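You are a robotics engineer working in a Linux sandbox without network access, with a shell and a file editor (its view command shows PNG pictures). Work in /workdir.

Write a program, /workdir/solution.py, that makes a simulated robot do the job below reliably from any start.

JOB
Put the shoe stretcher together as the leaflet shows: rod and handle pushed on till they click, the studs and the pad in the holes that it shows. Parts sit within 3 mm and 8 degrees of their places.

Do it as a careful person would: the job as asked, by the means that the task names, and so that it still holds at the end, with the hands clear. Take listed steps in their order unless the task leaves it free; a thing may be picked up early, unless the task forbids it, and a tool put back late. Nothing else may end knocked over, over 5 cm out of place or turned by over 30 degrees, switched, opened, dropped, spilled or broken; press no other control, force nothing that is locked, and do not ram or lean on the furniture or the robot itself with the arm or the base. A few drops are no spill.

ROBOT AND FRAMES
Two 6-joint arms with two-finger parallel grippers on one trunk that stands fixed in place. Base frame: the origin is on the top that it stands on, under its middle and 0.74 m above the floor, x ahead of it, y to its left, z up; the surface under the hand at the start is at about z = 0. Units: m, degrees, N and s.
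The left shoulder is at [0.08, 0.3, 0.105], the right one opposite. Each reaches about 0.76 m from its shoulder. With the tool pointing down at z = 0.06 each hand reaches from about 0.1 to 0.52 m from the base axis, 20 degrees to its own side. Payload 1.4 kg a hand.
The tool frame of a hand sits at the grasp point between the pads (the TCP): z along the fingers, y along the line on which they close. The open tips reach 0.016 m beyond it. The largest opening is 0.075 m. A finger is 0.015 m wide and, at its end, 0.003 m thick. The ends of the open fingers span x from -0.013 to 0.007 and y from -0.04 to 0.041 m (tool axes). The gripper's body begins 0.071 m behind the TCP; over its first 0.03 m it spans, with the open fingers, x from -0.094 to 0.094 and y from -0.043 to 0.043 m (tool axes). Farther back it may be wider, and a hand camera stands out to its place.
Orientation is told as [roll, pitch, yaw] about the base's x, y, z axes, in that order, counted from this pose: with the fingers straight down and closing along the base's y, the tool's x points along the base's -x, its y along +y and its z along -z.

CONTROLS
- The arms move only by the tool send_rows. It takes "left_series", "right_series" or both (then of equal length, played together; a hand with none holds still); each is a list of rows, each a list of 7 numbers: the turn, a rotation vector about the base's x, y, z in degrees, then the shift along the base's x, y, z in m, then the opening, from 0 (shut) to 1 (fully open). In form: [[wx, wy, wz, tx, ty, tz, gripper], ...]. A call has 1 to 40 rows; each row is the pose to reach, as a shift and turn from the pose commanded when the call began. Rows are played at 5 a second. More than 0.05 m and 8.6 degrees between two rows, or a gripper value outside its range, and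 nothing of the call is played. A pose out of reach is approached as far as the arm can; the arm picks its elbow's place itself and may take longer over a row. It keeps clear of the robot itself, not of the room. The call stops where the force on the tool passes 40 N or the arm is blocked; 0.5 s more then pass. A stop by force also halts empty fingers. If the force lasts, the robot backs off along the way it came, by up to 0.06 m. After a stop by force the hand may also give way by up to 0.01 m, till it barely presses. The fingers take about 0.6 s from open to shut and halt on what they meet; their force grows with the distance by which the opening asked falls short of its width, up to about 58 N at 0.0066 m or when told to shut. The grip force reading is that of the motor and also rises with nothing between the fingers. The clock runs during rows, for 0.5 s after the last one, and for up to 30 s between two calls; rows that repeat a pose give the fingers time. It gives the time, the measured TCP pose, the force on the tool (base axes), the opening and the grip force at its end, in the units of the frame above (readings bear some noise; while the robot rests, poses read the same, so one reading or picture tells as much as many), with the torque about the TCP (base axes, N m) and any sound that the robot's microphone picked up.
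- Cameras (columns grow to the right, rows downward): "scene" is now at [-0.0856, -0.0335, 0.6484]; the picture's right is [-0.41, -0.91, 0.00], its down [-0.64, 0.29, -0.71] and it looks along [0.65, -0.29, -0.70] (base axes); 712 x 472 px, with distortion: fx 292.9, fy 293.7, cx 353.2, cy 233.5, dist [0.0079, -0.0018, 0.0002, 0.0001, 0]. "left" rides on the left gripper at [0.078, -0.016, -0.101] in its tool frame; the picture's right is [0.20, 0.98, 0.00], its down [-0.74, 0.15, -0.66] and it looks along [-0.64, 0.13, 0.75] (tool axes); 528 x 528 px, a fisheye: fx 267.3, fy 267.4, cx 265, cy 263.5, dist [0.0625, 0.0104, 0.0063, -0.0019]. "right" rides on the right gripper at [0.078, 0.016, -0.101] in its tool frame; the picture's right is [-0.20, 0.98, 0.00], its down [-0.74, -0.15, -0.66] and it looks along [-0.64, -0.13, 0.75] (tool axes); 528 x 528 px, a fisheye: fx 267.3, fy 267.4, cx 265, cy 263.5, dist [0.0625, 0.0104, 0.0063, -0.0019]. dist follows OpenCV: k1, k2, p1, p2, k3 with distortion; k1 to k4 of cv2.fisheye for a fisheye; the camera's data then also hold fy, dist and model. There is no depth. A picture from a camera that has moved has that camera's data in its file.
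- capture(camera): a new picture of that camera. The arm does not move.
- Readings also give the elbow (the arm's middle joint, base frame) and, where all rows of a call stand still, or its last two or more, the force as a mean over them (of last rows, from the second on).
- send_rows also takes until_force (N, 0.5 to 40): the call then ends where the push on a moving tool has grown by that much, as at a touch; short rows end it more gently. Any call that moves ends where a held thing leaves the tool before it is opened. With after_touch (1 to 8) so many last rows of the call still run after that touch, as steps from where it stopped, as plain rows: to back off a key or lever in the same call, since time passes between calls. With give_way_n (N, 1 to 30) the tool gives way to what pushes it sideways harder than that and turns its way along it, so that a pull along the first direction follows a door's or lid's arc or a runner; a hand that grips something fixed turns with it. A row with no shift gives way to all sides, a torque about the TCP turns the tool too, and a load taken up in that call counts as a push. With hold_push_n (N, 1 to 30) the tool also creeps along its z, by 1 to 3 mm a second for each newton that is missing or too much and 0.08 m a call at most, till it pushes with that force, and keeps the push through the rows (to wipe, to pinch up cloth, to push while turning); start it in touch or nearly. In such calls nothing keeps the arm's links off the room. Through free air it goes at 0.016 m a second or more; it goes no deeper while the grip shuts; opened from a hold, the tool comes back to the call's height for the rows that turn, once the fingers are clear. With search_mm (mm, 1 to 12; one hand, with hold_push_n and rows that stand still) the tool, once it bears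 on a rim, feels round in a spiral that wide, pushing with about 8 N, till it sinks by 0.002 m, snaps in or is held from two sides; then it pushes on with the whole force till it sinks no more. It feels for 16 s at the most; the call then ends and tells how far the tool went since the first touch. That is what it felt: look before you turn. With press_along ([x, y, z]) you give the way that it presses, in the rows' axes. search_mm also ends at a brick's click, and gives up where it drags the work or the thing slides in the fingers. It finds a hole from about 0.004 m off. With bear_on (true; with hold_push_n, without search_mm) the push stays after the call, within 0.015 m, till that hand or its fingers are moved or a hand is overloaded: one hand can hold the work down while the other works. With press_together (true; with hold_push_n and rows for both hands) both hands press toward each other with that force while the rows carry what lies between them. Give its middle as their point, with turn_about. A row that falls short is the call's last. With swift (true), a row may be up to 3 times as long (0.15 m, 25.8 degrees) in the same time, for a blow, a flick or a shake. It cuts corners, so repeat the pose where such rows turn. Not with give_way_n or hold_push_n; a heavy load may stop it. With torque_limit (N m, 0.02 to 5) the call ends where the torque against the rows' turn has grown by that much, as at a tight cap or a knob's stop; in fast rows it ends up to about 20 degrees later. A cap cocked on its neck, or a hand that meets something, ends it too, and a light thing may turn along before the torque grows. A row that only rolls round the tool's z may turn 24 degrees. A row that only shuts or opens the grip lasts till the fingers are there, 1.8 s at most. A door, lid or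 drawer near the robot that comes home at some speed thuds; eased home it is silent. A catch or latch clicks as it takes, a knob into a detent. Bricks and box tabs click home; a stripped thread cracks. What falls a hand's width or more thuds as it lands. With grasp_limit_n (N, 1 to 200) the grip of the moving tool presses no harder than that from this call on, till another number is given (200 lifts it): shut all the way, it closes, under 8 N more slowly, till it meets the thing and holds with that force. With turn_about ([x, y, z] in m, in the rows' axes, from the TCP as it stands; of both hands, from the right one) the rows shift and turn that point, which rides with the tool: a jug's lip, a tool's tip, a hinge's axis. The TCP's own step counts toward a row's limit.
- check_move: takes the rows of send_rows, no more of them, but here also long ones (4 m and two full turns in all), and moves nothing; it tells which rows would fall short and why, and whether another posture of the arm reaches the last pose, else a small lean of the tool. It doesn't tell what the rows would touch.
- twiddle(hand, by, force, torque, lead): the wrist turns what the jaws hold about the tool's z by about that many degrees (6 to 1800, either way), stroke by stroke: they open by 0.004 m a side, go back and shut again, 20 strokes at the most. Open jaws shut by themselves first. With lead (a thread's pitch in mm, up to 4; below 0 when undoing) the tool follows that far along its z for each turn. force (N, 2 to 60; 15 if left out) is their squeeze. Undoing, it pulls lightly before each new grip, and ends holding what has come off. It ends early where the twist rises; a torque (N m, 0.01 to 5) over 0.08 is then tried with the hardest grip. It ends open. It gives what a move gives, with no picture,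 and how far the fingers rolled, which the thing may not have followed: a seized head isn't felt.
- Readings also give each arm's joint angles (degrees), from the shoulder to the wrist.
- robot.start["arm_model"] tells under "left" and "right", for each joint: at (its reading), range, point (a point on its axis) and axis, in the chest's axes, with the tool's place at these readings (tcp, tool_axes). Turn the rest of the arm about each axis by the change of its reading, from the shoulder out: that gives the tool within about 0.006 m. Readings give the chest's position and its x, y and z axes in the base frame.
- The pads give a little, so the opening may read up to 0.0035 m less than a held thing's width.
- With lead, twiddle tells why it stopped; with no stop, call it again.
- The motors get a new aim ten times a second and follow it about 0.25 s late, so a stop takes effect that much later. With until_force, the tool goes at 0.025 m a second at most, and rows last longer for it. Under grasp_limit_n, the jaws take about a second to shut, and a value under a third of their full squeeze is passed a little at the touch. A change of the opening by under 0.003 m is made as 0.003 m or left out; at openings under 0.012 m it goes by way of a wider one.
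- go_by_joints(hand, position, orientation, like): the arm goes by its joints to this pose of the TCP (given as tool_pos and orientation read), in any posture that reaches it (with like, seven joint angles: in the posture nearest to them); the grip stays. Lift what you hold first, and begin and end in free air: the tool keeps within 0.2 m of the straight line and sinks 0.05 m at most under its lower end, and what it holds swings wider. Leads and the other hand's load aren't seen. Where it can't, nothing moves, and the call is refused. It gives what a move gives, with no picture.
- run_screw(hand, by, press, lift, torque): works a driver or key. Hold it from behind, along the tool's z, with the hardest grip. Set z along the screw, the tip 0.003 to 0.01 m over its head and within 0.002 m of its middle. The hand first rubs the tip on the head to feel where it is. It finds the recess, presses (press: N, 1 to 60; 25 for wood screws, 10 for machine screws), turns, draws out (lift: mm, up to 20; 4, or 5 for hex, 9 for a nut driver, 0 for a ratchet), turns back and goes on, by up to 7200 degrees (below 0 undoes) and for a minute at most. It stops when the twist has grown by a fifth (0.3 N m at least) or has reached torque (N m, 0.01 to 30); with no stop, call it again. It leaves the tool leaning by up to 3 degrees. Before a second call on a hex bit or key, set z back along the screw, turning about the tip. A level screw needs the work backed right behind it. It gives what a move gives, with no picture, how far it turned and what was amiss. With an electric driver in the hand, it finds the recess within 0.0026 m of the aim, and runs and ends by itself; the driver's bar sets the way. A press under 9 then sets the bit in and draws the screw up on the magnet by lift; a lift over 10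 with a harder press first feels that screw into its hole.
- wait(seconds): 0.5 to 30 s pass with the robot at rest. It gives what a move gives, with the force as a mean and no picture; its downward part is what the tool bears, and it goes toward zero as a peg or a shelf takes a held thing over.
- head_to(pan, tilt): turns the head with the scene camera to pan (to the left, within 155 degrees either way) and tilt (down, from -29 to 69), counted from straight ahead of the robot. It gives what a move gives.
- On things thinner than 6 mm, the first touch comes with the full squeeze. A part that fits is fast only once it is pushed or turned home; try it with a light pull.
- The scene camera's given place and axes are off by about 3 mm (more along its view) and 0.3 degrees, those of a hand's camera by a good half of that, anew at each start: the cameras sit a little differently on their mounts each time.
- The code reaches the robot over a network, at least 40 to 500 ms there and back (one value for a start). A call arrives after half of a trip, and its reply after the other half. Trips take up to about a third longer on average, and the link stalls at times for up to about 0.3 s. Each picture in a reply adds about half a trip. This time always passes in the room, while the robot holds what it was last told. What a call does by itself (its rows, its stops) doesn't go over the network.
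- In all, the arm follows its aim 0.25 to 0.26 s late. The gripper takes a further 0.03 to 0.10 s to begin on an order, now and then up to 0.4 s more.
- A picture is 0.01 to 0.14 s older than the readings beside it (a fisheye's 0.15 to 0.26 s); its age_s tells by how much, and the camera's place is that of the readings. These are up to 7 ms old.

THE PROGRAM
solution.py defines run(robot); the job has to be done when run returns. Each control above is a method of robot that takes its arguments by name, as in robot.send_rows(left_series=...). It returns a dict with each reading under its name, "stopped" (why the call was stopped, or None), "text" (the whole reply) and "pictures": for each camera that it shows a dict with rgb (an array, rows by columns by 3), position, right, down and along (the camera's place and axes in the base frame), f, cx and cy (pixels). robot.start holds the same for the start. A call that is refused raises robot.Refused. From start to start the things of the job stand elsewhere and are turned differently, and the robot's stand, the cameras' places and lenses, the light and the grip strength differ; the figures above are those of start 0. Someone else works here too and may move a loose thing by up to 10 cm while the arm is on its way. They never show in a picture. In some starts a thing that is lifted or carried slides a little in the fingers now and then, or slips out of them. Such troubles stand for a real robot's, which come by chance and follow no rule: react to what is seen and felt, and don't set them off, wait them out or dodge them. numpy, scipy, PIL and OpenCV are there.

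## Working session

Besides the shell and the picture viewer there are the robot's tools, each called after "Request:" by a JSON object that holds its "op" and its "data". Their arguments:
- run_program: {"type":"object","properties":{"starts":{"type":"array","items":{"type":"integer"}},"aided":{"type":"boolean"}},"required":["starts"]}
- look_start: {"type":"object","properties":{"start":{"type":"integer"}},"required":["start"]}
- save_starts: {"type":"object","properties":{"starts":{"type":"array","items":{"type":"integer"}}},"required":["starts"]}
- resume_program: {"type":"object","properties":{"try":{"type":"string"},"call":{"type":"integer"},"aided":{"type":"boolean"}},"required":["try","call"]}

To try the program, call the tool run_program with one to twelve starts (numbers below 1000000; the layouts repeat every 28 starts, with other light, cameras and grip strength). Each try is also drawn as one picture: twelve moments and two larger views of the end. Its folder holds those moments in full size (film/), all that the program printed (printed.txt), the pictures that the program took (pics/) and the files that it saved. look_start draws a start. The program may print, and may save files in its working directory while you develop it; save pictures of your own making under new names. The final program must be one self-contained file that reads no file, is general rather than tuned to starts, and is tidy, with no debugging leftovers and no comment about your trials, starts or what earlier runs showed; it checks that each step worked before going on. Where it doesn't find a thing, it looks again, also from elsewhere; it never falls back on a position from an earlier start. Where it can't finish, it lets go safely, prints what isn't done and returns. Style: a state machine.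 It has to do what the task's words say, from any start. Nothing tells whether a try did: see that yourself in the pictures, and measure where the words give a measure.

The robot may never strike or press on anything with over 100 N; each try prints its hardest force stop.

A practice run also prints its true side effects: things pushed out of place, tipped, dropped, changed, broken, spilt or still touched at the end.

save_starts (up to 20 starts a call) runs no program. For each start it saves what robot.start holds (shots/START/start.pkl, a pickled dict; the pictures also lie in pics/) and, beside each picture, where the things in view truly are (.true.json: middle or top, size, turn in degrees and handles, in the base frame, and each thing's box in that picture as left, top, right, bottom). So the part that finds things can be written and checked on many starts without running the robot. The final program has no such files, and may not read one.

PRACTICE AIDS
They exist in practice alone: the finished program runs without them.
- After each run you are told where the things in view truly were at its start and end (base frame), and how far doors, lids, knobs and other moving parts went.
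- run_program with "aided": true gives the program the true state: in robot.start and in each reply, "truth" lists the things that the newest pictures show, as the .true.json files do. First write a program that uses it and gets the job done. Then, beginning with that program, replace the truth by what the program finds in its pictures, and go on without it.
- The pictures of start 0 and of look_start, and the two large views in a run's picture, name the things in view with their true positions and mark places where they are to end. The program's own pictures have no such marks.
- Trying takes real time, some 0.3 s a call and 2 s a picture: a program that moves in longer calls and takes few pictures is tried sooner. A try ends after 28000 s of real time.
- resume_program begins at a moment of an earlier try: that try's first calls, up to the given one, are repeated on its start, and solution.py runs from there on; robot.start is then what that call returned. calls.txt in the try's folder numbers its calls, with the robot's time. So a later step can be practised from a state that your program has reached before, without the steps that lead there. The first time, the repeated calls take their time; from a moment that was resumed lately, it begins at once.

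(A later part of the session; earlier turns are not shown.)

```bash
cd /workdir && cat src/e2_eyes.py src/c2_search.py src/b3_parts.py
```

```text
# ---------------------------------------------------------------- looking

REACHES = (40, 24, 14, 8, 4, 2.5, 2.5)
SLID = spread([0, 0, 1], [1, 1, 0])  # a thing on a level top may shift and turn a little
PUSHED = spread([0, 0, 8], [10, 10, 0])
SLIPPED = spread([3, 8, 3], [4, 0.5, 4])  # in the fingers
LYING = spread([0.7, 0.7, 6], [3, 3, 0.3])
LEAFLET_TURNS = np.arange(-14, 15, 2) * DEG
LEAFLET_PLACES = box(np.arange(-0.1, 0.101, 0.008), np.arange(0.266, 0.37, 0.005), (-MAT_HEIGHT,))


class Eyes:
    """Takes pictures and keeps the world model true to them. lost: things that are not where they were."""

    def __init__(self, rig):
        self.rig, self.world = rig, rig.world
        self.lost = set()
        self.picture, self.matches = None, {}
        self.leaflet_scores = -np.add.outer((LEAFLET_TURNS / (4 * DEG)) ** 2,
                                            (((LEAFLET_PLACES - [0, 0.29, 0]) / [0.03, 0.015, 1]) ** 2).sum(1))

    def fit(self, fresh=(), start=None):
        """Fits all known things. A load is fitted only while `fresh`: it shows the same in every picture."""
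        world, camera = self.world, self.picture.camera
        names = [body.name for body in world.known() if body.name != "leaflet"]
        passive = [member for name in self.lost if world.is_known(name) for member in world.family(name)]
        if camera in SIDES:
            passive += [name for name in world.load(camera) if name not in fresh]
            names += [camera] * (self.rig.asked_opening[camera] > 0 and not self.rig.lean[camera].any())
        return world.fit(self.picture, names, REACHES, passive, start)

    def total(self, matches, name):
        return sum((matches[member] for member in self.world.family(name)), Match())

    def scenery(self, matches):
        """How well a picture is matched at all: by the board alone, or with the things on it."""
        return max(matches["board"], self.total(matches, "board"), key=lambda match: (match.confirms(), match.share))

    def look(self, camera, fresh=()):
        """Corrects the model by a new picture; tells whether the picture could be matched."""
        world = self.world
        self.picture = self.rig.capture(camera)
        prior = world.snapshot()
        self.matches = self.fit(fresh)
        if self.scenery(self.matches).share < 0.75:
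            self.try_other_starts(prior, fresh)
        if not self.scenery(self.matches).confirms():
            world.restore(prior)
            self.matches = {name: Match() for name in self.matches}
            return False
        for name in ("toe", "rack", *PARTS):
            if world.is_known(name) and world.bodies[name].parent != "toe":
                prior = self.follow(name, prior, fresh)
        return True

    def try_other_starts(self, prior, fresh):
        """A camera's place may be too far off for the search for edges to take hold at once."""
        world = self.world
        best = world.snapshot()
        for _ in range(10):
            world.restore(prior)
            start = self.rig.dice.multivariate_normal(np.zeros(len(world.cov)), world.cov, check_valid="ignore")
            matches = self.fit(fresh, start)
            if sum(matches.values(), Match()).agreed > sum(self.matches.values(), Match()).agreed:
                self.matches, best = matches, world.snapshot()
                if self.scenery(matches).share > 0.85:
                    break
        world.restore(best)

    def follow(self, name, prior, fresh):
        """Tries whether a thing that matches badly has moved a little, else counts it lost. Gives the prior to go on with."""
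        world, match = self.world, self.total(self.matches, name)
        held = world.root(name) in SIDES
        if name not in self.lost and match.telling >= 15 and match.share < (0.9 if held else 0.7):
            best = world.snapshot()
            world.restore(prior)
            world.loosen(name, SLIPPED if held else PUSHED)
            loosened = world.snapshot()
            matches = self.fit((*fresh, name))
            trial = self.total(matches, name)
            if trial.confirms() and trial.agreed > 1.15 * match.agreed + 5:
                self.matches, match, prior = matches, trial, loosened
            else:
                world.restore(best)
        if name != "rack" and match.refutes(45 if name == "toe" else 15):
            self.lost.add(name)
        elif match.confirms() and match.share > 0.8:
            self.lost.discard(name)
        return prior

    def locate_leaflet(self):
        """Puts the leaflet where, beside the board, it fits this picture and the earlier ones best."""
        world, board = self.world, self.world.pose("board")
        attitudes = [turn((heading(board[:3, 0]) + angle) * EZ) for angle in LEAFLET_TURNS]
        places, free = carry(board, LEAFLET_PLACES), open_view(world, self.picture, ["leaflet"])
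        self.leaflet_scores += score_poses(world, self.picture, free, "leaflet", attitudes, places, 0.006)
        row, column = np.unravel_index(self.leaflet_scores.argmax(), self.leaflet_scores.shape)
        world.place("leaflet", None, shift(places[column]) @ attitudes[row], spread(0, 0))

    def patches(self, name, count=3):
        """The places where the last picture may show a thing, likeliest first."""
        free = open_view(self.world, self.picture, (name, *self.lost))
        return likely_places(self.world, self.picture, free, SHAPES[name][PARTS[name].key if name in PARTS else 0], count)

    def search(self, name):
        """Searches the last picture for a thing that lies on a level top; tells whether it was found for sure."""
        world, solid = self.world, SHAPES[name][0]
        rests = PARTS[name].rests if name in PARTS else [lying(name, np.eye(4))]
        free = open_view(world, self.picture, (name, *self.lost))
        turns = np.arange(0, 2 * math.pi, np.clip(solid.thickness / solid.radius / 4, 3 * DEG, 15 * DEG))
        attitudes, poses = [turn(angle * EZ) @ rest for rest in rests for angle in turns], []
        for _, place in self.patches(name):
            places, best = grid(place, 0.012 + 0.6 * solid.thickness, 0.002 + solid.thickness / 50), []
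            scores = score_poses(world, self.picture, free, name, attitudes, places, 0.003)
            for row in np.argsort(-scores.max(1)):
                pose = shift(places[scores[row].argmax()]) @ attitudes[row]
                if len(best) < (4 if poses else 10) and all(unlike(name, pose, other) for other in best):
                    best.append(pose)
            poses += best
        guesses = [("board", inverse(world.pose("board")) @ pose, LYING if name in PARTS else 2 * SLID,
                    1 if is_usual(name, pose) else 0.7) for pose in poses]
        guesses += [("toe", pose, spread(3, 1.5), 1) for pose in part_way_on(name)]
        prior, trials = world.snapshot(), []
        for parent, local, leeway, weight in guesses:
            world.place(name, parent, local, leeway)
            match = sum(world.fit(self.picture, world.family(name), REACHES[2:]).values(), Match())
            score = (2 * match.agreed - match.telling) * weight
            trials.append((score, match, world.pose(name), world.snapshot()))
            world.restore(prior)
        if not trials:
            return False
        score, match, pose, state = max(trials, key=lambda trial: trial[0])
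        rivals = [trial[0] for trial in trials if unlike(name, pose, trial[2])]
        if not match.confirms() or match.share < 0.7 or score < 1.15 * max(rivals, default=0):
            return False
        world.restore(state)
        self.lost.discard(name)
        return True


def part_way_on(name):
    """The poses, in the toe block's frame, of a part that is on its way to its seat."""
    part = PARTS.get(name)
    return [part.seat @ shift(left, 0, 0) for left in np.arange(0, part.entry, 7 * MM)] if part else []


def is_usual(name, pose):
    """Whether a thing has the side up that it usually has."""
    return name not in PARTS or (pose @ inverse(PARTS[name].rests[0]))[2, 2] > 0.9


def unlike(name, pose, other):
    """Whether two poses of a thing differ by more than a fit can make up for."""
    key = SHAPES[name][0].centre
    if np.linalg.norm(carry(pose, key) - carry(other, key)) > 0.012:
        return True
    if name == "spacer":
        return abs(pose[:3, 0] @ other[:3, 0]) < math.cos(25 * DEG)
    askew = angle_between(pose[:3, 0], other[:3, 0]) > 25 * DEG
    return askew or (name == "heel" and angle_between(pose[:3, 2], other[:3, 2]) > 25 * DEG)


# ---------------------------------------------------------------- searching a picture

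def grid(centre, radius, step):
    """Level places within a radius of a centre."""
    line = np.arange(-math.floor(radius / step), math.floor(radius / step) + 1) * step
    offsets = box(line, line, (0,))
    return centre + offsets[np.linalg.norm(offsets, axis=1) <= radius]


def open_view(world, picture, names):
    """1 where the picture may show the named things, 0 where the robot or another known thing is."""
    result = np.ones(picture.raw.shape[:2], np.uint8)
    to_camera = inverse(world.camera_pose(picture))
    for owner, solid, pose in world.placed_solids(picture.camera):
        if owner not in (*names, "board", "rack") and solid.opaque:
            points = carry(to_camera @ pose, solid.outline(inverse(to_camera @ pose)[:3, 3], 0.01)[0])
            points = points[points[:, 2] > 0.2 * np.linalg.norm(points, axis=1)]
            if len(points) > 2:
                cv2.fillConvexPoly(result, cv2.convexHull(np.round(picture.pixels(points)).astype(np.int32)), 0)
    pixels = np.stack(np.meshgrid(*map(np.arange, picture.size)), -1)
    return (result * picture.shows(pixels, border=0)).astype(np.float32)


def score_poses(world, picture, free, name, attitudes, places, blur):
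    """Tries a thing in each attitude (rows) at each place (columns).

    The score is the length of outline, in pixels, that has the thing's colour inside and not outside.
    `blur` (m) is how far from the outline the colours are looked at.
    """
    camera = world.camera_pose(picture)
    to_camera, middle = inverse(camera), places.mean(0)
    colours = {solid.colour for solid in SHAPES[name]} - {None, "hole"}
    masks = {colour: (picture.mask(colour) - 0.5) * free for colour in colours}
    result = np.zeros((len(attitudes), len(places)))
    for attitude, scores in zip(attitudes, result):
        own = [(name, *entry) for entry in part_solids(name, shift(middle) @ attitude)]
        for _, solid, pose in own:
            if solid.colour in masks and solid.samples:
                spacing = max(solid.radius / 6, 1.5 * MM) / np.linalg.norm(middle - camera[:3, 3])
                points, normals = solid.outline(carry(inverse(pose), camera[:3, 3]), spacing)
                points, normals = carry(pose, points), normals @ pose[:3, :3].T
                shown = ~world.hidden(points, camera[:3, 3], own, name, solid)
                for side in (-1, 1) if shown.any() else ():
                    probes = (points + side * min(blur, solid.thickness / 2) * normals)[shown]
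                    pixels = picture.pixels(carry(to_camera, probes + (places - middle)[:, None]))
                    values = sample(masks[solid.colour], pixels) * picture.shows(pixels, border=0)
                    scores -= side * spacing * picture.focal[0] * values.sum(1)
    return result


def find_board(world, picture):
    """The board's rough pose, from a view of the top from above: the greenest area is the mat."""
    step = 0.006
    xs, ys = np.arange(-0.2, 1.0, step), np.arange(-0.9, 0.9, step)
    places = box(xs, ys, (MAT_HEIGHT,)).reshape(len(xs), len(ys), 3)
    pixels = picture.pixels(carry(inverse(world.camera_pose(picture)), places))
    free = sample(open_view(world, picture, ()), pixels) > 0.9
    colours = sample(cv2.medianBlur(picture.raw, 5), pixels)
    green = np.log((colours[..., 1] + 4) / (colours[..., 0] + 4))
    greenest = free & (green >= np.percentile(green[free], 97.5))
    picture.balance(np.median(colours[greenest], axis=0))
    mat = ((sample(picture.mask("mat"), pixels) - 0.5) * free).astype(np.float32)
    offsets = box(*[np.arange(-60, 61) * step] * 2, (0,)).reshape(121, 121, 3)
    best = (0, None)
    for yaw in np.arange(0, 360, 3) * DEG:
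        u, v, _ = np.moveaxis(offsets @ turn(yaw * EZ)[:3, :3], -1, 0)
        template = 2.0 * ((abs(u) < 0.29) & (v > -0.03) & (v < 0.157)) - ((abs(u) < 0.32) & (abs(v) < 0.18))
        template -= 2.0 * (np.hypot((u + 0.144) / 0.076, (v - 0.04) / 0.039) < 1)
        scores = cv2.filter2D(mat, -1, template.astype(np.float32), borderType=cv2.BORDER_CONSTANT) * step ** 2
        if scores.max() > best[0]:
            best = (scores.max(), shift(places.reshape(-1, 3)[scores.argmax()]) @ turn(yaw * EZ))
    return best[1] if best[0] > 0.04 else None


def floor_under(world, point):
    """The point straight below on the rack, the mat or the table."""
    for name, solid in (("rack", SHAPES["rack"][0]), ("board", SHAPES["board"][1])):
        if (np.abs(carry(inverse(world.pose(name)), point)) <= solid.corners.max(0))[:2].all():
            return np.array([*point[:2], MAT_HEIGHT + RACK_HEIGHT * (name == "rack")])
    return point * [1, 1, 0]


def likely_places(world, picture, free, solid, count):
    """(strength, place) of the patches on and round the board that look most like a solid's colour and size."""
    step, size = 0.003, np.ptp(solid.corners, axis=0).prod() ** (1 / 3)
    us, vs = np.arange(-0.45, 0.45, step), np.arange(-0.33, 0.3, step)
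    places = carry(world.pose("board"), box(us, vs, (size / 2,))).reshape(len(us), len(vs), 3)
    pixels = picture.pixels(carry(inverse(world.camera_pose(picture)), places))
    seen = sample(free, pixels) * picture.shows(pixels)
    colour = sample(picture.mask(solid.colour), pixels) * seen

    def mean(spread):
        values, weights = (cv2.GaussianBlur(image, (0, 0), spread / step) for image in (colour, seen))
        return values / np.maximum(weights, 0.5)

    contrast = mean(size / 3) - mean(size)
    peaks = (contrast >= cv2.dilate(contrast, np.ones((int(2 * size / step),) * 2))) & (contrast > 0.08)
    order = np.argsort(-contrast[peaks])[:count]
    return [(strength, floor_under(world, place)) for strength, place in zip(contrast[peaks][order], places[peaks][order])]


# ---------------------------------------------------------------- how the parts are held and where they belong

TIP_LENGTH, TIP_HALF_WIDTH = 15.35 * MM, 6 * MM


class Grip:
    """A way to hold a part: the tool's pose in the part's frame and the point midway between the pads.

    mounts: the part can be put on with it. excess: how much wider the part is for a hand that comes askew.
    """

    def __init__(self, cost, tool, point, width, mounts, excess=0.0):
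        self.cost, self.tool, self.point, self.width, self.mounts, self.excess = cost, tool, point, width, mounts, excess

    def opening(self, play):
        return min(self.width + self.excess + play, MAX_OPENING)


def pinches(cost, point, width, depths, pitches, base=FINGERS_DOWN, mounts=True, pitch_cost=0.0, excess=0):
    """Grips that close along the y of `base` on a point (mm), with the fingertips a depth (mm) past it.

    The hand is pitched about that line, with its camera on either side; the mouth's side is better.
    """
    point = np.array(point) * MM
    return [Grip(cost + 1.2 * flip + 0.5 * rank + pitch_cost * pitch ** 2,
                 shift(point) @ base @ turn(pitch * EY) @ turn(flip * math.pi * EZ) @ shift(0, 0, depth * MM - TIP_LENGTH),
                 point, width * MM, mounts, excess * MM)
            for pitch in np.array(pitches) * DEG for flip in (0, 1) for rank, depth in enumerate(depths)]


def spins(degrees):
    return [turn(angle * DEG * EX) for angle in range(0, 360, degrees)]


def lying(name, attitude, key=0):
    """A thing in an attitude with its lowest point at height 0 and its solid number `key` over the origin."""
    lowest = min(carry(attitude, solid.corners)[:, 2].min() for solid in SHAPES[name] if solid.opaque)
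    return shift(*-carry(attitude, SHAPES[name][key].centre)[:2], -lowest) @ attitude


class Part:
    """All that is known of a part beforehand.

    seat: its pose at home in the toe block's frame. entry: how far (mm) it is engaged there.
    twins: turns that leave it looking the same. rests: how it may lie on a level top, the usual way
    first. push: the force that seats it, or the most that is tried if it clicks. above: how much
    higher (mm) it is lined up, to keep it off the mat.
    """

    def __init__(self, name, seat, entry, grips, twins, rests, push, clicks=False, above=0, key=0):
        self.seat, self.entry, self.grips, self.twins = seat, entry * MM, grips, twins
        self.rests, self.key = [lying(name, attitude, key) for attitude in rests], key
        self.push, self.clicks, self.above = push, clicks, above * MM
        self.on_rod = abs(seat[0, 0]) > 0.5


def button(name, hole, width, head, slope):
    base = inverse(UP) @ FINGERS_DOWN
    grips = pinches(0, (head, 0, 0), width, [1.7], range(-60, 61, 10), base, pitch_cost=4)
    grips += pinches(1, (head, 0, 0), width, [1.7], range(70, 291, 20), base, mounts=False)
    return Part(name, shift(np.array(HOLES[hole]) * MM + 1.2 * MM * EZ) @ UP, 12, grips, spins(15),
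                [turn(-slope * DEG * EY), turn(90 * DEG * EY)], 15)


def heel_grips():
    around, above = range(-180, 180, 10), range(-70, 71, 5)
    grips = [grip for cost, x in ((0, 20), (0.2, 10), (0.2, 30)) for grip in pinches(cost, (x, 0, 2), 52, [4], around)]
    grips += pinches(0.3, (20, 0, 13), 52, [4], above)
    grips += pinches(0.5, (27.2, 0, 11), 54.5, [4], sorted({*around, *above}), turn(90 * DEG * EZ) @ FINGERS_DOWN, False)
    for yaw in (-20, 20, 70, 110):
        grips += pinches(3, (24, 0, 12), 52, [4], above, turn(yaw * DEG * EZ) @ FINGERS_DOWN, False, excess=9)
    return grips


PARTS = {
    "rod": Part("rod", shift(-0.0206, 0, 0), 20.6,
                [grip for cost, x in ((0, 80), (0.3, 65), (0.6, 50), (1.5, 100))
                 for grip in pinches(cost, (x, 0, 0), 8, [6, 2.5], range(-50, 51, 10))],
                spins(15), [turn(1.86 * DEG * EY)], 34, clicks=True, key=1),
    "spacer": Part("spacer", shift(0.0059, 0, 0), 116.5, pinches(0, (19.75, 0, 0), 23.6, [5], range(-60, 61, 10)),
                   spins(15), [np.eye(4), UP], 6),
    "heel": Part("heel", shift(0.046, 0, 0), 76.4, heel_grips(), spins(360),
                 spins(90) + [UP], 8, above=4),
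    "handle": Part("handle", shift(0.1032, 0, 0), 19.2,
                   pinches(0, (25.75, 0, 0), 53.6, [6, 3], range(-60, 61, 5)),
                   spins(180), [np.eye(4)], 34, clicks=True),
    "stud1": button("stud1", 0, 16, 3.7, 24), "stud2": button("stud2", 3, 16, 3.7, 24),
    "stud3": button("stud3", 4, 16, 3.7, 24), "pad": button("pad", 6, 27.4, 4.2, 41),
}
```

```bash
cd /workdir && cat src/b2_parts.py; cat dev/hooks.py; cat dev/ck.py; cat dev/S.sh dev/L.sh
```

```text
# Each part's frame has its origin on the side that goes on first and x along the way it comes off.
# The board's frame lies on the mat, x along the board toward the stretcher's handle, y toward the leaflet.

MAT_HEIGHT, RACK_HEIGHT = 0.009, 0.0073
BOARD_LENGTH, BOARD_WIDTH = 0.6, 0.33
AXIS_HEIGHT = 24  # mm, of the bores in both blocks
UP = frame(EZ, -EX, (0, 0, 0))
HOLES = [(-117.05, 17, 2.23), (-117.05, -17, 2.23), (-92.05, 17, 5.64), (-92.05, -17, 5.64),
         (-67.05, 17, 9.41), (-67.05, -17, 9.41), (-40.05, 0, 14.98)]


def board_solids():
    return [Solid(box((-292, 292), (-156.8, 156.8), (-0.02, 0)), "mat", opaque=False, samples=200, blur=0.15),
            Solid(box((-300, 300), (-165, 165), (-9, -0.1)), margin=0)]


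def rack_solids():
    posts = [(-260.5, -30), (-212.5, -30), (-164.5, -30), (-235.5, 30)]
    cradles = [(-47, -9.3, 12.5, 24), (42, -9.3, 12.5, 24), (125, -9.2, 16, 19), (146, -9.2, 16, 19),
               (229, 15, 13, 20), (244, 15, 13, 17)]  # x, y, half width, height
    return ([Solid(box((-285, 285), (-60, 60), (7.29, 7.31)), "lit wood", opaque=False, samples=160, blur=0.15),
             Solid(box((-285, 285), (-60, 60), (0, 7.2)), margin=0)]
            + [Solid(carry(shift(x, y, 0) @ UP, lathe([(7, 9), (23.3, 9)], 12)), margin=0) for x, y in posts]
            + [Solid(box((x - 4, x + 4), (y + sign * half, y + sign * (half - 7)), (7, top)))
               for x, y, half, top in cradles for sign in (1, -1)])


def leaflet_solids():
    face = np.vstack([box((-210, 210), (-96.5, -93), (0,)), box((-210, 210), (56, 59.5), (265,))])
    stand = np.vstack([box((-208, 208), (-93, 96.5), (0,)), box((-208, 208), (59.5,), (262,))])
    return [Solid(face, "white", roughness=1.5, margin=5), Solid(stand, "white", samples=0)]


def toe_solids():
    """Its cross-sections are halves of rounded boxes: (x, half width, height)."""
    sections = [(-152, 2.85, 10.44), (-149, 12.18, 15.96), (-142, 20.11, 20.96), (-130, 28.07, 25.23),
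                (-112, 35, 28.35), (-90, 38.61, 31.14), (-66, 38.68, 34.5), (-35, 32.22, 40.91), (-2, 25.6, 44.15)]
    angles = np.linspace(0, math.pi, 17)
    across, up = np.sign(np.cos(angles)) * np.abs(np.cos(angles)) ** 0.517, np.abs(np.sin(angles)) ** 0.517
    rings = [np.column_stack([np.full(17, x), half * across, height * up - AXIS_HEIGHT]) for x, half, height in sections]
    return ([Solid(np.vstack(half), "beech", roughness=0.4, blur=0.4) for half in (rings[:6], rings[5:])]
            + [Solid(lathe([(-2, 8.5), (0, 8.5)]), "brass", opaque=False, roughness=0.2)]
            + [disc(np.array(hole), (-0.15, hole[1] * 0.005, 1), 2.55, "hole", blur=1.0) for hole in HOLES])


def heel_solids():
    outline = [(0.7, 24.87), (2, 25.66), (30, 26.15), (38, 25.17), (44, 22.81), (49, 19.13), (52, 14.36), (53.8, 7.32)]
    levels = [(0, 1), (3.35, 0), (43, 0), (46, 3.23)]  # height, and how far its edges are rounded off there
    corners = [[27.25 + (x - 27.25) * (1 - inset / 27), sign * y * (1 - inset / 26), z - AXIS_HEIGHT]
               for x, y in outline for sign in (1, -1) for z, inset in levels]
    return ([Solid(corners, "beech", roughness=0.3, samples=120)]
            + [Solid(lathe([(x, 9.07), (x + 0.45, 9.07)]), "brass", opaque=False) for x in (0, 53.9)])


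def rod_solids():
    band = lathe([(0, 1), (143, 1)], 16) * [1, 3.8, 2.9] + [0, 0, 1.1]
    return [Solid(band, "steel", roughness=0.3, samples=120, blur=1.0, upright=True),
            Solid(lathe([(20.55, 7.78), (26.5, 7.78)]), "brass"), Solid(lathe([(0, 4), (143, 4)], 12))]


def handle_solids():
    bar = lathe([(-26.3, 4.7), (-25.3, 5.7), (25.3, 5.7), (26.3, 4.7)], 20)
    return [Solid(lathe([(0, 8.86), (32.6, 8.86)]), "red"), Solid(carry(frame(EY, EZ, (25.75, 0, 0)), bar), "red")]


def button_solids(colour, *head):
    return [Solid(lathe(head), colour), Solid(lathe([(-13, 2.3), (0, 2.3)], 12), colour, roughness=0.2)]


SHAPES = {
    "board": board_solids(), "rack": rack_solids(), "leaflet": leaflet_solids(), "toe": toe_solids(),
    "heel": heel_solids(), "rod": rod_solids(), "spacer": [Solid(lathe([(0, 11.8), (39.5, 11.8)]), "black")],
    "handle": handle_solids(),
    **{name: button_solids("white in shade", (0, 7.96), (6.08, 7.96), (9.11, 6.94), (10.74, 2.93))
       for name in ("stud1", "stud2", "stud3")},
    "pad": button_solids("blue", (0, 13.72), (7.29, 13.72), (10.17, 10.83), (11.8, 5)),
}


def finger_solids(sign):
    tip = np.vstack([box((6.23, -5.69), (0, 2.75), (15.35,)), box((6.3, -31.69), (0.79, 8.02), (-14,))])
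    root = np.vstack([box((6.4, -31.8), (0.69, 8.12), (-13,)), box((7, -62), (0, 26), (-50,)),
                      box((7, -88), (0, 26), (-72,))])
    return [Solid(tip * [1, sign, 1], "finger", margin=1), Solid(root * [1, sign, 1], "finger", margin=2, samples=0)]


FINGERS = {sign: finger_solids(sign) for sign in (1, -1)}
PALM = Solid(box((7, -90), (-46, 46), (-61, -95)), margin=2)
NECK = Solid(carry(shift(-44, 0, 0) @ UP, lathe([(-200, 31), (-90, 31)], 12)), margin=2)
CAMERA_BLOCK = Solid(box((-11.5, 11.5), (-11.5, 11.5), (-24, 0)), margin=3)
LIMBS = [Solid(lathe([(-40, radius), (length / MM + 40, radius)], 8), margin=10)
         for length, radius in ((0.105, 50), (UPPER_ARM, 50), (FOREARM, 45), (WRIST, 45))]
HAND_CAMERA = {side: frame((0.203 * sign, 0.979, 0), (-0.643, 0.133 * sign, 0.754), (0.078, -0.016 * sign, -0.101))
               for side, sign in (("left", 1), ("right", -1))}
TABLE = Solid(box((-1000, 1500), (-1500, 1500), (-50, 0)))
STAND = [Solid(carry(UP, lathe([(0, 50), (60, 50), (110, 36)], 12)), margin=8),
         Solid(np.vstack([box((-25, 25), (-25, 25), (100,)), box((-250, -10), (-70, 70), (700,))]), margin=10),
         *[Solid(box((25, 96), (200 * sign, 400 * sign), (0, 8))) for sign in (1, -1)]]


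def part_solids(name, pose):
    return [(solid, righted(pose) if solid.upright else pose) for solid in SHAPES[name]]


def hand_solids(side, opening):
    """The gripper's solids with their poses in the tool's frame."""
    result = [(solid, shift(0, sign * opening / 2, 0)) for sign in (1, -1) for solid in FINGERS[sign]]
    return result + [(PALM, np.eye(4)), (NECK, np.eye(4)), (CAMERA_BLOCK, HAND_CAMERA[side])]


def arm_solids(chain):
    points = [chain.points[0] * [1, 1, 0], *chain.points[1:5]]
    return [(solid, frame(unit(b - a), chain.axes[1], a)) for solid, a, b in zip(LIMBS, points, points[1:])]
# ---- dev hooks
import pickle, time, os, sys, traceback
np.set_printoptions(suppress=True, linewidth=200, precision=1)
DEV = dict(n=0, calls=0, truth=[], save=True, t0=time.time(), stop=None)
CONF = {}
if os.path.exists('/workdir/dev/CONF.py'): exec(open('/workdir/dev/CONF.py').read())
TRUE_NAME = dict(toe='toe block', heel='heel block', rod='stretcher rod', spacer='spacer', handle='handle', pad='instep pad', stud1='stud', stud2='stud', stud3='stud', rack='rack')
CENTRE = dict(toe=(-.076, 0, -.002), heel=(.0273, 0, -.001), rod=(.0715, 0, 0), spacer=(.02, 0, 0), handle=(.0165, 0, 0), pad=(-.0005, 0, 0), stud1=(-.001, 0, 0), stud2=(-.001, 0, 0), stud3=(-.001, 0, 0), rack=(0, 0, .012))
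def true_thing(w, name):
    c = carry(w.pose(name), CENTRE[name])
    t = [x for x in DEV['truth'] if TRUE_NAME[name] in x['name']]
    return c, (min(t, key=lambda x: np.linalg.norm(np.array(x['centre']) - c)) if t else None)
def truth_err(w, name):
    if not w.is_known(name): return ''
    c, t = true_thing(w, name)
    if t is None: return ''
    return 'err%s' % ((c - t['centre']) @ w.pose('toe')[:3, :3] * 1e3)
def overlay(w, pic, k=2):
    im = cv2.resize(np.ascontiguousarray(pic.raw[..., ::-1].astype(np.uint8)), None, fx=k, fy=k, interpolation=cv2.INTER_CUBIC)
    cam = w.camera_pose(pic)
    for o in w.outlines(pic, [b.name for b in w.known()] + ['left', 'right']):
        off, sure = w.measure(pic, o, np.zeros((len(o.points), len(w.cov))), 2.5)
        for p, a, s in zip(pic.pixels(carry(inverse(cam), o.points)), off, sure):
            cv2.circle(im, tuple(int(round(v * k + (k - 1) / 2)) for v in p), 1 if k > 1 else 0, (0, 255, 0) if s > 0 and abs(a) < 1 else (0, 255, 255) if s > 0 else (255, 128, 0) if s < 0 else (0, 0, 255), -1)
    return im[::-1, ::-1] if pic.fisheye else im
class Spy:
    def __init__(s, robot):
        s.r = robot; s.start = robot.start; s.Refused = robot.Refused
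        DEV['truth'] = robot.start.get('truth', [])
    def __getattr__(s, name):
        def f(**k):
            DEV['calls'] += 1
            r = getattr(s.r, name)(**k)
            if r.get('truth'): DEV['truth'] = r['truth']
            if name != 'capture':
                DEV['reply'] = r
                odd = [l for l in r['text'].splitlines() if not l.startswith(('stops so far', 'clock', 'left_', 'right_', 'chest', 'head', 'truth', 'left joints allow', 'right joints allow'))]
                if odd: print('   [%d] %s !! %s' % (DEV['calls'], name, ' | '.join(odd)[:300]))
            else: DEV['last_capture'] = r
            return r
        return f
def dump_look(eyes, before, tag=''):
    w = eyes.world; job = DEV['job']
    DEV['n'] += 1
    extra = ''
    if job.name in PARTS and w.is_known(job.name):
        name = job.name
        extra = '| %s %s toe %s' % (name, truth_err(w, name), truth_err(w, 'toe'))
        if job.leg is not None and np.linalg.norm(job.off_seat(name)[1:]) < .03 and job.off_seat(name)[0] < PARTS[name].entry + .04:
            rel = inverse(job.seat_pose(name)) @ w.pose(name)
            extra += ' off%s tilt%s toe@%s %.1f bias%s' % (rel[:3, 3] / MM, rel[1:3, 0] / DEG, w.relative('toe', 'board')[:2, 3] / MM, heading(w.relative('toe', 'board')[:3, 0]) / DEG, job.rig.bias[job.leg.side] / DEG)
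        elif job.leg is not None and w.root(name) is None:
            extra += ' miss%s' % (carry(inverse(w.pose(name) @ job.leg.grip.tool), w.pose(job.leg.side)[:3, 3]) / MM)
    print(' '.join((' '.join(['%s%d [%d] %s' % (tag, DEV['n'], DEV['calls'], eyes.picture.camera[0]), ' '.join('%s %.2f/%d' % (n, v.share, v.telling) for n, v in eyes.matches.items() if v.telling > 9 and (v.share < .75 or n == job.name)), 'LOST%s' % sorted(eyes.lost) if eyes.lost else '', extra])).split()).join(['  ', '']).replace('[ ', '['))
    if DEV['save']:
        cv2.imwrite('o%03d.jpg' % DEV['n'], overlay(w, eyes.picture), [1, 85])
        pickle.dump(dict(before=before, after=w.snapshot(), joints=dict(w.joints), mount=w.mount, camera=eyes.picture.camera, reply=DEV['last_capture'], lost=set(eyes.lost), name=job.name), open('p%03d.pkl' % DEV['n'], 'wb'))
def state_before(w):
    return pickle.dumps((w.snapshot(), dict(w.joints), dict(w.opening), dict(w.colours)))
_look = Eyes.look
def look(self, camera, *a, **k):
    before = state_before(self.world)
    r = _look(self, camera, *a, **k)
    dump_look(self, before, 'look ' if r else 'BADlook ')
    return r
Eyes.look = look
_search = Eyes.search
def search(self, name):
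    before = state_before(self.world)
    r = _search(self, name)
    dump_look(self, before, 'search %s %s %s ' % (name, r, truth_err(self.world, name)))
    return r
Eyes.search = search
_locate = Eyes.locate_leaflet
def locate(self):
    _locate(self)
    t = [x for x in DEV['truth'] if 'leaflet' in x['name']]; P = self.world.pose('leaflet')
    if t: print('   leaflet off', (P[:2, 3] - t[0]['centre'][:2]) @ P[:2, :2] / MM, '%.0f' % ((heading(P[:3, 0]) / DEG - t[0]['yaw'] + 180) % 360 - 180))
Eyes.locate_leaflet = locate
_follow = Eyes.follow
def follow(self, name, prior, *a):
    old = self.world.bodies[name].local
    r = _follow(self, name, prior, *a)
    if r is not prior: print('   followed', name, step_between(old, self.world.bodies[name].local) / ([DEG] * 3 + [MM] * 3))
    return r
Eyes.follow = follow
_exert = Rig.exert
def exert(self, leans, aims=()):
    w = self.world; t0 = {s: w.pose(s) for s in leans}
    _exert(self, leans, aims)
    R = DEV['job'].seat_pose(DEV['job'].name)[:3, :3] if not aims and DEV['job'].name in PARTS else w.pose('board')[:3, :3]
    if aims: print('   tips z', *[carry(w.pose(s), TIP_LENGTH * EZ)[2].round(4) for s in SIDES], end='')
    print('   exert', *[x for s in leans for x in (s[0], '%.0fdeg' % (np.abs(leans[s]).max() / DEG), (w.pose(s)[:3, 3] - t0[s][:3, 3]) @ R / MM, 'F', np.array(DEV['reply'][s + '_ft_force']) @ R)])
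Rig.exert = exert
_first = Planner.first_leg
def first_leg(self):
    leg = _first(self); w = self.world
    print('   plan cost %.1f' % self.cost)
    for tb, pl, h in self.entries or []:
        side, g = self.holds[h]; rel = inverse(w.pose('board')) @ tb.poses[pl]; tool = tb.poses[pl] @ g.tool
        print('     ', side, 'c %.1f g %.1f' % (tb.costs[pl, h], g.cost), g.point / MM, 'tilt %.0f' % (math.acos(-tool[2, 2]) / DEG), 'q', np.round(w.joints_for(side, tool) / DEG).astype(int), 'at', rel[:2, 3] / MM, 'yaw %.0f' % (heading(rel[:3, 0]) / DEG))
    return leg
Planner.first_leg = first_leg
_step = Job.step
def step(self, state):
    DEV['job'] = self
    checkpoint(self, state)
    print('%s %s [call %d, %.0f s, clock %.0f]' % (state.name, self.name, DEV['calls'], time.time() - DEV['t0'], DEV.get('reply', {}).get('clock', 0)), flush=True)
    if time.time() - DEV['t0'] > CONF.get('seconds', 2400) or sum(self.setbacks.values()) > CONF.get('setbacks', 4) or self.misses > CONF.get('misses', 6) or CONF.get('stop', lambda j, s: 0)(self, state):
        print('DEV STOP'); return State.DONE
    n = sum(self.setbacks.values())
    r = _step(self, state)
    if sum(self.setbacks.values()) > n: print('  TROUBLE', self.problem)
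    if state in (State.DRAW_BOARD, State.RETURN_BOARD): print('   drawn %.0f' % (self.drawn / MM), [(x['centre'], x['yaw']) for x in DEV['truth'] if 'board' in x['name']], self.world.pose('board')[:2, 3] / MM)
    if state is State.INSPECT: print('   final', {n: self.off_seat(n).round(4).tolist() for n in PARTS})
    if state is State.TAKE and self.leg: print('   closed %.1f for %.1f' % (self.world.opening[self.leg.side] / MM, self.leg.grip.width / MM))
    return r
Job.step = step
def checkpoint(job, st):
    w = job.world
    own = {k: v for k, v in job.__dict__.items() if k not in ('rig', 'world', 'eyes', 'leg', 'failed')}
    leg = job.leg and dict(job.leg.__dict__, grip=job.leg.grip.__dict__)
    state = dict(snap=w.snapshot(), world={k: v for k, v in w.__dict__.items() if k not in ('bodies', 'errors', 'cov')}, rig={k: v for k, v in job.rig.__dict__.items() if k not in ('robot', 'world')},
                 job=own, leg=leg, lost=job.eyes.lost, calls=DEV['calls'], n=DEV['n'], state=st.name)
    pickle.dump(state, open('ck%03d_%s.pkl' % (DEV['calls'], st.name), 'wb'))
def restored(robot, path):
    state = pickle.load(open(path, 'rb'))
    first = pickle.load(open('/workdir/shots/0/start.pkl', 'rb'))
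    spy = Spy(robot); spy.start = first
    job = Job(spy); w = job.world
    w.restore(state['snap']); w.__dict__.update(state['world'])
    job.rig.__dict__.update(state['rig'])
    if 'command' not in state['rig']: job.rig.command = {s: job.rig.aim[s] + job.rig.lean[s] for s in SIDES}
    job.__dict__.update(state['job']); job.eyes.lost = state['lost']
    if state['leg']:
        job.leg = Leg.__new__(Leg); job.leg.__dict__.update(state['leg'])
        job.leg.grip = Grip.__new__(Grip); job.leg.grip.__dict__.update(state['leg']['grip'])
    DEV.update(calls=state['calls'], n=state['n'], job=job)
    return job, State[state['state']]
def run(robot):
    if os.path.exists('/workdir/dev/RESUME') and robot.start.get('clock', 1) > 0:
        job, state = restored(robot, open('/workdir/dev/RESUME').read().strip())
    else:
        job, state = Job(Spy(robot)), State.SURVEY
    if 'main' in CONF: return CONF['main'](job, state)
    while state is not State.DONE:
        state = job.step(state)
exec(open('/workdir/dev/load.py').read())
exec(open('/workdir/dev/hooks.py').read())
class Dummy:
    start={};Refused=Exception
def job_at(run,name):
    f=sorted(glob.glob(rundir(run)+'/ck%s*.pkl'%name))[-1]
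    return restored(Dummy(),f)
#!/bin/bash
# S.sh run: troubles and outcome of each start
for d in $(printf "/workdir/runs/%03d_start*" $1); do echo "== $(basename $d)"; grep -nE 'TROUBLE|!!|followed|BADlook|search|Not done|put together|DEV STOP|Error|Traceback' $d/printed.txt | grep -v 'heard: snap$' | sed -e 's/ bias\[.*//' -e 's/toe err\[[^]]*\]//' -e 's/ toe@.*//' | cut -c1-${2:-130} | head -${3:-14}; grep -E '^[A-Z_]+ ' $d/printed.txt | awk '$1=="ENGAGE"{e[$2]++} $1=="PUT_DOWN"{p[$2]++} {last=$0} END{for(k in e) if(e[k]>1) printf "%s engages %d; ",k,e[k]; for(k in p) printf "%s staged %d; ",k,p[k]; print last}'; done
#!/bin/bash
# L.sh run start [from to]: short log
f=$(printf "/workdir/runs/%03d_start%s/printed.txt" $1 $2)
sed -e 's/ bias\[.*//' -e 's/toe err\[[^]]*\]//' -e 's/ toe@.*//' $f | cut -c1-170 | sed -n "${3:-1},${4:-\$}p"
```

```bash
cd /workdir && grep -n "" runs/026_start9/printed.txt | sed -n 1,110p | cut -c1-230 | sed -e 's/ bias\[.*//'
```

```text
1:SURVEY None [call 0, 0 s, clock 0]
2:  look 1 [2] s board 0.53/170 LOST['heel']
3:  look 2 [4] r LOST['heel']
4:   leaflet off [-1.9  5.6] -0
5:  look 3 [7] l LOST['heel']
6:   leaflet off [-0.9  5.2] -0
7:  look 4 [10] s board 0.53/170 LOST['heel']
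8:CHOOSE rod [call 10, 23 s, clock 25]
9:FIND rod [call 10, 23 s, clock 25]
10:  look 5 [11] s board 0.53/170 rod 0.84/32 LOST['heel'] | rod err[3. 4.3 -0.7] toe err[2.1 3.8 -0. ]
11:  look 6 [13] r LOST['heel'] | rod err[2.8 4.7 -0.7] toe err[2. 4.2 -0. ]
12:  search heel True err[2.2 6.2 -0.3] 7 [13] r | rod err[2.8 4.6 -0.7] toe err[1.9 4.2 -0. ]
13:CHOOSE rod [call 13, 36 s, clock 31]
14:PLAN rod [call 13, 36 s, clock 31]
15:   plan cost 2.0
16:      right c 0.0 g 0.0 [80.  0.  0.] tilt 10 q [-16  19 100  53   4  32] at [-85.8 -98.9] yaw -0
17:      right c 2.0 g 0.0 [80.  0.  0.] tilt 18 q [-4 28 89 46 -6 45] at [-88.4  40.2] yaw 0
18:MAKE_ROOM rod [call 13, 37 s, clock 31]
19:   followed heel [ -0.   -0.2  -1.  -11.5  -2.2  -0. ]
20:  look 8 [18] l rod 0.88/24 handle 0.60/10 | rod err[2.4 4.3 -0.7] toe err[1.4 3.9 -0. ] miss[26.8 -243.6 -194.5]
21:  look 9 [20] l rod 0.89/19 | rod err[2.6 4.4 -0.8] toe err[1.7 4. -0. ] miss[26.9 -243.8 -194.3]
22:  look 10 [22] l rod 0.88/17 | rod err[2.6 4.3 -0.8] toe err[1.7 3.8 -0. ] miss[27.2 -243.8 -194.2]
23:  look 11 [24] l toe 0.75/126 rod 0.64/11 | rod err[2.4 4.2 -0.8] toe err[1.4 3.7 -0. ] miss[27.4 -243.7 -194.1]
24:  look 12 [27] l toe 0.72/136 rod 0.71/31 | rod err[2.4 4.2 -0.8] toe err[1.4 3.7 -0. ] miss[27.5 -243.7 -193.9]
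25:TAKE rod [call 27, 76 s, clock 72]
26:  look 13 [30] r rod 0.87/94 | rod err[2.6 3.1 -0.8] toe err[1.5 2.7 -0. ] miss[5.1 0.7 -63.6]
27:  look 14 [32] r rod 0.87/110 spacer 0.67/24 | rod err[2.7 2.9 -0.9] toe err[1.5 2.5 -0. ] miss[1.3 0.1 -34.1]
28:  look 15 [34] r toe 0.64/28 rod 0.89/122 | rod err[2.7 3. -0.9] toe err[1.6 2.6 -0. ] miss[-0.5 -0.1 -18.3]
29:  look 16 [36] r toe 0.56/18 rod 0.78/134 spacer 0.50/18 | rod err[2.7 2.9 -0.9] toe err[1.6 2.5 -0. ] miss[-0.5 1.5 -1.4]
30:  look 17 [38] r toe 0.54/13 rod 0.80/137 spacer 0.50/16 | rod err[2.8 2.9 -0.9] toe err[1.6 2.6 -0. ] miss[-1. 0.4 0. ]
31:  look 18 [41] r toe 0.70/30 rod 0.91/103 | rod err[2.1 3.2 -1.5] toe err[1.6 2.5 -0. ]
32:   closed 6.8 for 8.0
33:LINE_UP rod [call 41, 108 s, clock 101]
34:  look 19 [43] r rod 0.79/103 spacer 0.73/22 | rod err[1.6 3.3 -1.4] toe err[1.5 2.2 -0. ] off[40.1 -0.6 18.3] tilt[-0.8 1.1] toe@[-68. 40.3] 0.0
35:   exert l 7deg [-6.4  1.3 -6.7] F [ 0.7  0.3 10.2]
36:   followed rod [-2.1  2.2  0.7 -1.  -0.8  3.7]
37:  look 20 [46] r rod 0.90/155 | rod err[3.9 3.2 -7.6] toe err[1.9 2.3 -0. ] off[32.2 -0.8 -6.2] tilt[0.6 -2.7] toe@[-67.6 40.3] -0.0
38:  look 21 [48] r toe 0.66/65 rod 0.83/155 spacer 0.73/11 | rod err[4.4 3.6 -7.6] toe err[2.2 2.4 -0. ] off[26.5 -0.8 -0.8] tilt[-0.1 0.2] toe@[-67.3 40.3] -0.1
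39:  look 22 [50] r toe 0.65/63 rod 0.89/156 spacer 0.53/15 | rod err[3.5 3. -8. ] toe err[1.9 2.4 -0. ] off[27.4 -0.3 2. ] tilt[0.2 0. ] toe@[-67.6 40.3] -0.1
40:  look 23 [52] r toe 0.63/65 rod 0.85/156 | rod err[4.1 2.6 -7.6] toe err[2.1 2.4 -0. ] off[26.4 -0. -0.4] tilt[-0.3 -0.1] toe@[-67.4 40.3] -0.1
41:ENGAGE rod [call 52, 159 s, clock 127]
42:  look 24 [54] r toe 0.67/67 rod 0.89/148 spacer 0.45/11 | rod err[3.6 2.9 -7.6] toe err[1.3 1.7 -0. ] off[23.2 -0. -0.9] tilt[-0.3 1.9] toe@[-72.3 40.4] -0.6
43:  look 25 [57] r rod 0.89/145 spacer 0.62/13 | rod err[3.8 3.1 -6.4] toe err[-0. 2.1 -0. ] off[23.5 3.3 -1. ] tilt[-1.2 4.5] toe@[-73.5 40.3] -0.9
44:LINE_UP rod [call 57, 214 s, clock 145]
45:  look 26 [60] r toe 0.61/80 rod 0.91/156 spacer 0.70/10 | rod err[4.1 3.2 -7.4] toe err[1.2 2.1 -0. ] off[30.8 0.5 -0.1] tilt[0.3 -0.3] toe@[-72.3 40.1] -1.1
46:  look 27 [62] r toe 0.66/65 rod 0.86/156 spacer 0.60/10 | rod err[4. 2.7 -7.5] toe err[1.7 2.2 -0. ] off[26.8 -0.2 -0.4] tilt[-0. -0.1] toe@[-71.8 40. ] -1.2
47:ENGAGE rod [call 62, 249 s, clock 158]
48:  look 28 [64] r toe 0.73/66 rod 0.89/146 spacer 0.73/11 | rod err[3.9 2.9 -6.9] toe err[0.3 2.5 -0. ] off[23.2 1.7 -1.3] tilt[-0.9 2.7] toe@[-73.1 40.2] -1.3
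49:  look 29 [67] r rod 0.87/146 | rod err[3.5 3. -6. ] toe err[0.3 2. -0. ] off[23.5 3.4 -0.3] tilt[-1.3 4.2] toe@[-73.7 40.4] -1.3
50:LINE_UP rod [call 67, 306 s, clock 177]
51:  look 30 [70] r toe 0.63/67 rod 0.87/156 spacer 0.64/14 | rod err[3.9 2.9 -6.9] toe err[1.4 1.9 -0. ] off[30.4 0.7 2.3] tilt[0.3 -0.2] toe@[-72.6 40.4] -1.2
52:  look 31 [72] r toe 0.66/65 rod 0.85/158 spacer 0.58/12 | rod err[4.1 2.6 -6.3] toe err[1.4 1.9 -0. ] off[26.4 -0.6 -0.2] tilt[-0.1 -0.1] toe@[-72.6 40.4] -1.2
53:  look 32 [74] r toe 0.66/64 rod 0.87/156 spacer 0.67/15 | rod err[4.1 2.3 -6.9] toe err[1.7 1.9 -0. ] off[26.1 0.5 2.1] tilt[-0. 0.] toe@[-72.3 40.4] -1.2
54:ENGAGE rod [call 74, 354 s, clock 195]
55:  look 33 [76] r toe 0.71/66 rod 0.89/148 spacer 0.67/15 | rod err[2.8 3. -5.9] toe err[0.5 2.2 -0. ] off[23.3 0.5 -0.1] tilt[-0.9 2.5] toe@[-73.3 40.5] -1.2
56:  look 34 [79] r rod 0.89/149 | rod err[2.7 3.6 -5.9] toe err[0.4 2.9 -0. ] off[23.4 3.9 1.9] tilt[-1.4 4.2] toe@[-74.1 40.5] -1.2
57:LINE_UP rod [call 79, 407 s, clock 214]
58:  look 35 [82] r toe 0.69/64 rod 0.90/158 spacer 0.62/13 | rod err[3.8 3.1 -6.4] toe err[1.6 2.8 -0. ] off[30.2 0.1 -1.1] tilt[0.2 -0.3] toe@[-72.9 40.5] -1.2
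59:  look 36 [84] r toe 0.67/66 rod 0.94/158 | rod err[4. 2.7 -6. ] toe err[2.2 2.7 -0. ] off[26.2 0.4 -0.9] tilt[0.2 -0.1] toe@[-72.4 40.4] -1.2
60:ENGAGE rod [call 84, 444 s, clock 228]
61:  look 37 [86] r rod 0.92/115 | rod err[3.6 2.8 -6.2] toe err[0.9 2.7 -0. ] off[11.7 -0. -4.3] tilt[-0.4 0.1] toe@[-72.9 39.5] -1.2
62:  look 38 [89] r rod 0.88/82 | rod err[3.4 3.5 -5.9] toe err[0.9 2.5 -0. ] off[3.6 -0.2 -4.5] tilt[-0.2 0.5] toe@[-72.8 39.3] -1.2
63:LINE_UP rod [call 89, 495 s, clock 246]
64:  look 39 [92] r toe 0.00/44 rod 0.81/158 | rod err[3.7 2.4 -5.9] toe err[-12.5 3.1 -1. ] off[32.1 -0.2 -2.7] tilt[0.2 -0.2] toe@[-72.8 39.3] -1.2
65:   followed toe [ 0.   0.   1.8 12.2 -0.   0. ]
66:  look 40 [94] r toe 0.72/61 rod 0.88/126 | rod err[3.1 2.6 -6.4] toe err[1.9 1.5 -1. ] off[15. 0.5 -1.7] tilt[-2. 0.2] toe@[-60.6 39.3] 0.6
67:   followed toe [ 0.   0.   0.8 10.1  1.6  0. ]
68:  look 41 [96] r toe 0.67/61 rod 0.91/129 | rod err[3.6 2.5 -5.6] toe err[1.7 1.3 -1. ] off[15.8 0.2 -1.5] tilt[-0.3 -0.1] toe@[-50.2 40.4] 1.1
69:   followed toe [ 0.   0.   0.5 10.4  1.8  0. ]
70:  look 42 [98] r toe 0.71/69 rod 0.88/130 spacer 0.72/25 | rod err[3.7 2.6 -6.2] toe err[1.2 2.4 -1. ] off[16.4 -0.1 -2.3] tilt[-0.2 0.1] toe@[-39.4 41.6] 1.3
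71:   followed toe [-0.   0.   0.8 10.1  2.6  0. ]
72:  look 43 [100] r toe 0.68/68 rod 0.89/131 spacer 0.73/30 | rod err[3.9 2.7 -6. ] toe err[1.8 1.9 -1. ] off[16.7 -0.1 -1.9] tilt[-1.1 -0.1] toe@[-29.7 44.4] 2.4
73:ENGAGE rod [call 100, 569 s, clock 273]
74:  look 44 [102] r toe 0.74/65 rod 0.91/129 | rod err[4.1 2.5 -6.5] toe err[2.1 2.3 -1. ] off[16. 0.3 -1.3] tilt[-0.2 -0.2] toe@[-35. 44.9] 2.3
75:  look 45 [105] r toe 0.28/65 rod 0.99/92 spacer 0.70/23 LOST['toe'] | rod err[3.2 3. -6.3] toe err[11.5 3.4 -1. ] off[5. -0.4 -0.7] tilt[0.3 0.3] toe@[-38.3 45.8] 1.9
76:  TROUBLE the toe is not where it was
77:RECOVER rod [call 105, 618 s, clock 292]
78:   exert l 0deg [ 2.5 -0.7  3.1] F [-1.7  0.6  1.3]
79:  look 46 [107] r toe 0.22/65 rod 0.92/91 spacer 0.70/23 LOST['toe'] | rod err[3. 3.1 -6.3] toe err[11.5 3.4 -1. ] off[4.8 -0.3 -0.7] tilt[0.3 0.3] toe@[-38.3 45.8] 1.9
80:LET_GO rod [call 107, 625 s, clock 295]
81:CHECK rod [call 109, 630 s, clock 300]
82:  look 47 [110] r toe 0.03/72 rod 0.02/88 LOST['toe'] | rod err[3.1 4.5 10. ] toe err[11.5 3.4 -0. ] off[4.8 -0. 0. ] tilt[-0. 0.] toe@[-38.3 45.8] 1.8
83:  TROUBLE the toe is not where it was
84:RECOVER rod [call 110, 631 s, clock 300]
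85:CHOOSE rod [call 110, 631 s, clock 300]
86:FIND rod [call 110, 631 s, clock 300]
87:  look 48 [111] s board 0.49/77 toe 0.66/29 rod 0.31/13 LOST['toe'] | rod err[3.2 3.9 10. ] toe err[11.7 2.7 -0. ]
88:  look 49 [115] r toe 0.26/118 rod 0.00/77 LOST['toe'] | rod err[3.4 4. 10. ] toe err[11.8 2.7 -0. ]
89:  search toe False err[11.8 2.7 -0. ] 50 [115] r toe 0.26/118 rod 0.00/77 LOST['toe'] | rod err[3.4 4. 10. ] toe err[11.8 2.7 -0. ]
90:  look 51 [117] r toe 0.29/125 rod 0.00/72 LOST['toe'] | rod err[3.6 4. 10. ] toe err[12.1 2.7 -0. ]
91:  search toe False err[12.1 2.7 -0. ] 52 [117] r toe 0.29/125 rod 0.00/72 LOST['toe'] | rod err[3.6 4. 10. ] toe err[12.1 2.7 -0. ]
92:  look 53 [120] r LOST['toe'] | rod err[3.6 3.5 10. ] toe err[12. 2.3 -0. ]
93:  search toe False err[12. 2.3 -0. ] 54 [120] r LOST['toe'] | rod err[3.6 3.5 10. ] toe err[12. 2.3 -0. ]
94:  look 55 [122] r rod 0.00/28 LOST['toe'] | rod err[3.5 3.5 10. ] toe err[11.9 2.3 -0. ]
95:  search toe False err[11.9 2.3 -0. ] 56 [122] r rod 0.00/28 LOST['toe'] | rod err[3.5 3.5 10. ] toe err[11.9 2.3 -0. ]
96:  look 57 [124] r toe 0.00/59 rod 0.00/92 LOST['toe'] | rod err[3.5 3.5 10. ] toe err[11.9 2.3 -0. ]
97:  search toe False err[11.9 2.3 -0. ] 58 [124] r toe 0.00/59 rod 0.00/92 LOST['toe'] | rod err[3.5 3.5 10. ] toe err[11.9 2.3 -0. ]
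98:  look 59 [126] r rod 0.00/61 LOST['toe'] | rod err[3.5 3.5 10. ] toe err[12. 2.3 -0. ]
99:  search toe False err[12. 2.3 -0. ] 60 [126] r rod 0.00/61 LOST['toe'] | rod err[3.5 3.5 10. ] toe err[12. 2.3 -0. ]
100:  look 61 [128] r toe 0.47/96 rod 0.00/13 LOST['toe'] | rod err[3.6 3.5 10. ] toe err[12. 2.3 -0. ]
101:  search toe True err[1. 1. 0.] 62 [128] r toe 0.47/96 rod 0.00/13 | rod err[-7.5 4. 10. ] toe err[1. 1. 0.]
102:CHOOSE rod [call 128, 699 s, clock 351]
103:PLAN rod [call 128, 699 s, clock 351]
104:   plan cost 4.1
105:      right c 1.9 g 0.0 [80.  0.  0.] tilt 48 q [ -1  11 126  -6   6  51] at [-69.7  44.1] yaw 3
106:      right c 1.9 g 0.0 [80.  0.  0.] tilt 48 q [ -1  11 126  -6   6  51] at [-69.7  44.1] yaw 3
107:MAKE_ROOM rod [call 128, 700 s, clock 351]
108:  look 63 [132] l heel 0.72/36 | rod err[-7.5 4. 10. ] toe err[0.9 1. 0. ] off[4.8 -0. 0. ] tilt[-0. 0.] toe@[-49. 45.1] 2.7
109:  look 64 [134] l | rod err[-7.6 4.1 10. ] toe err[0.8 0.9 0. ] off[4.8 0. 0. ] tilt[-0. 0.] toe@[-49. 45.2] 2.7
110:  look 65 [136] l | rod err[-7.9 4. 10. ] toe err[0.5 0.8 0. ] off[4.8 -0. 0. ] tilt[-0. 0.] toe@[-49. 45.2] 2.7
```

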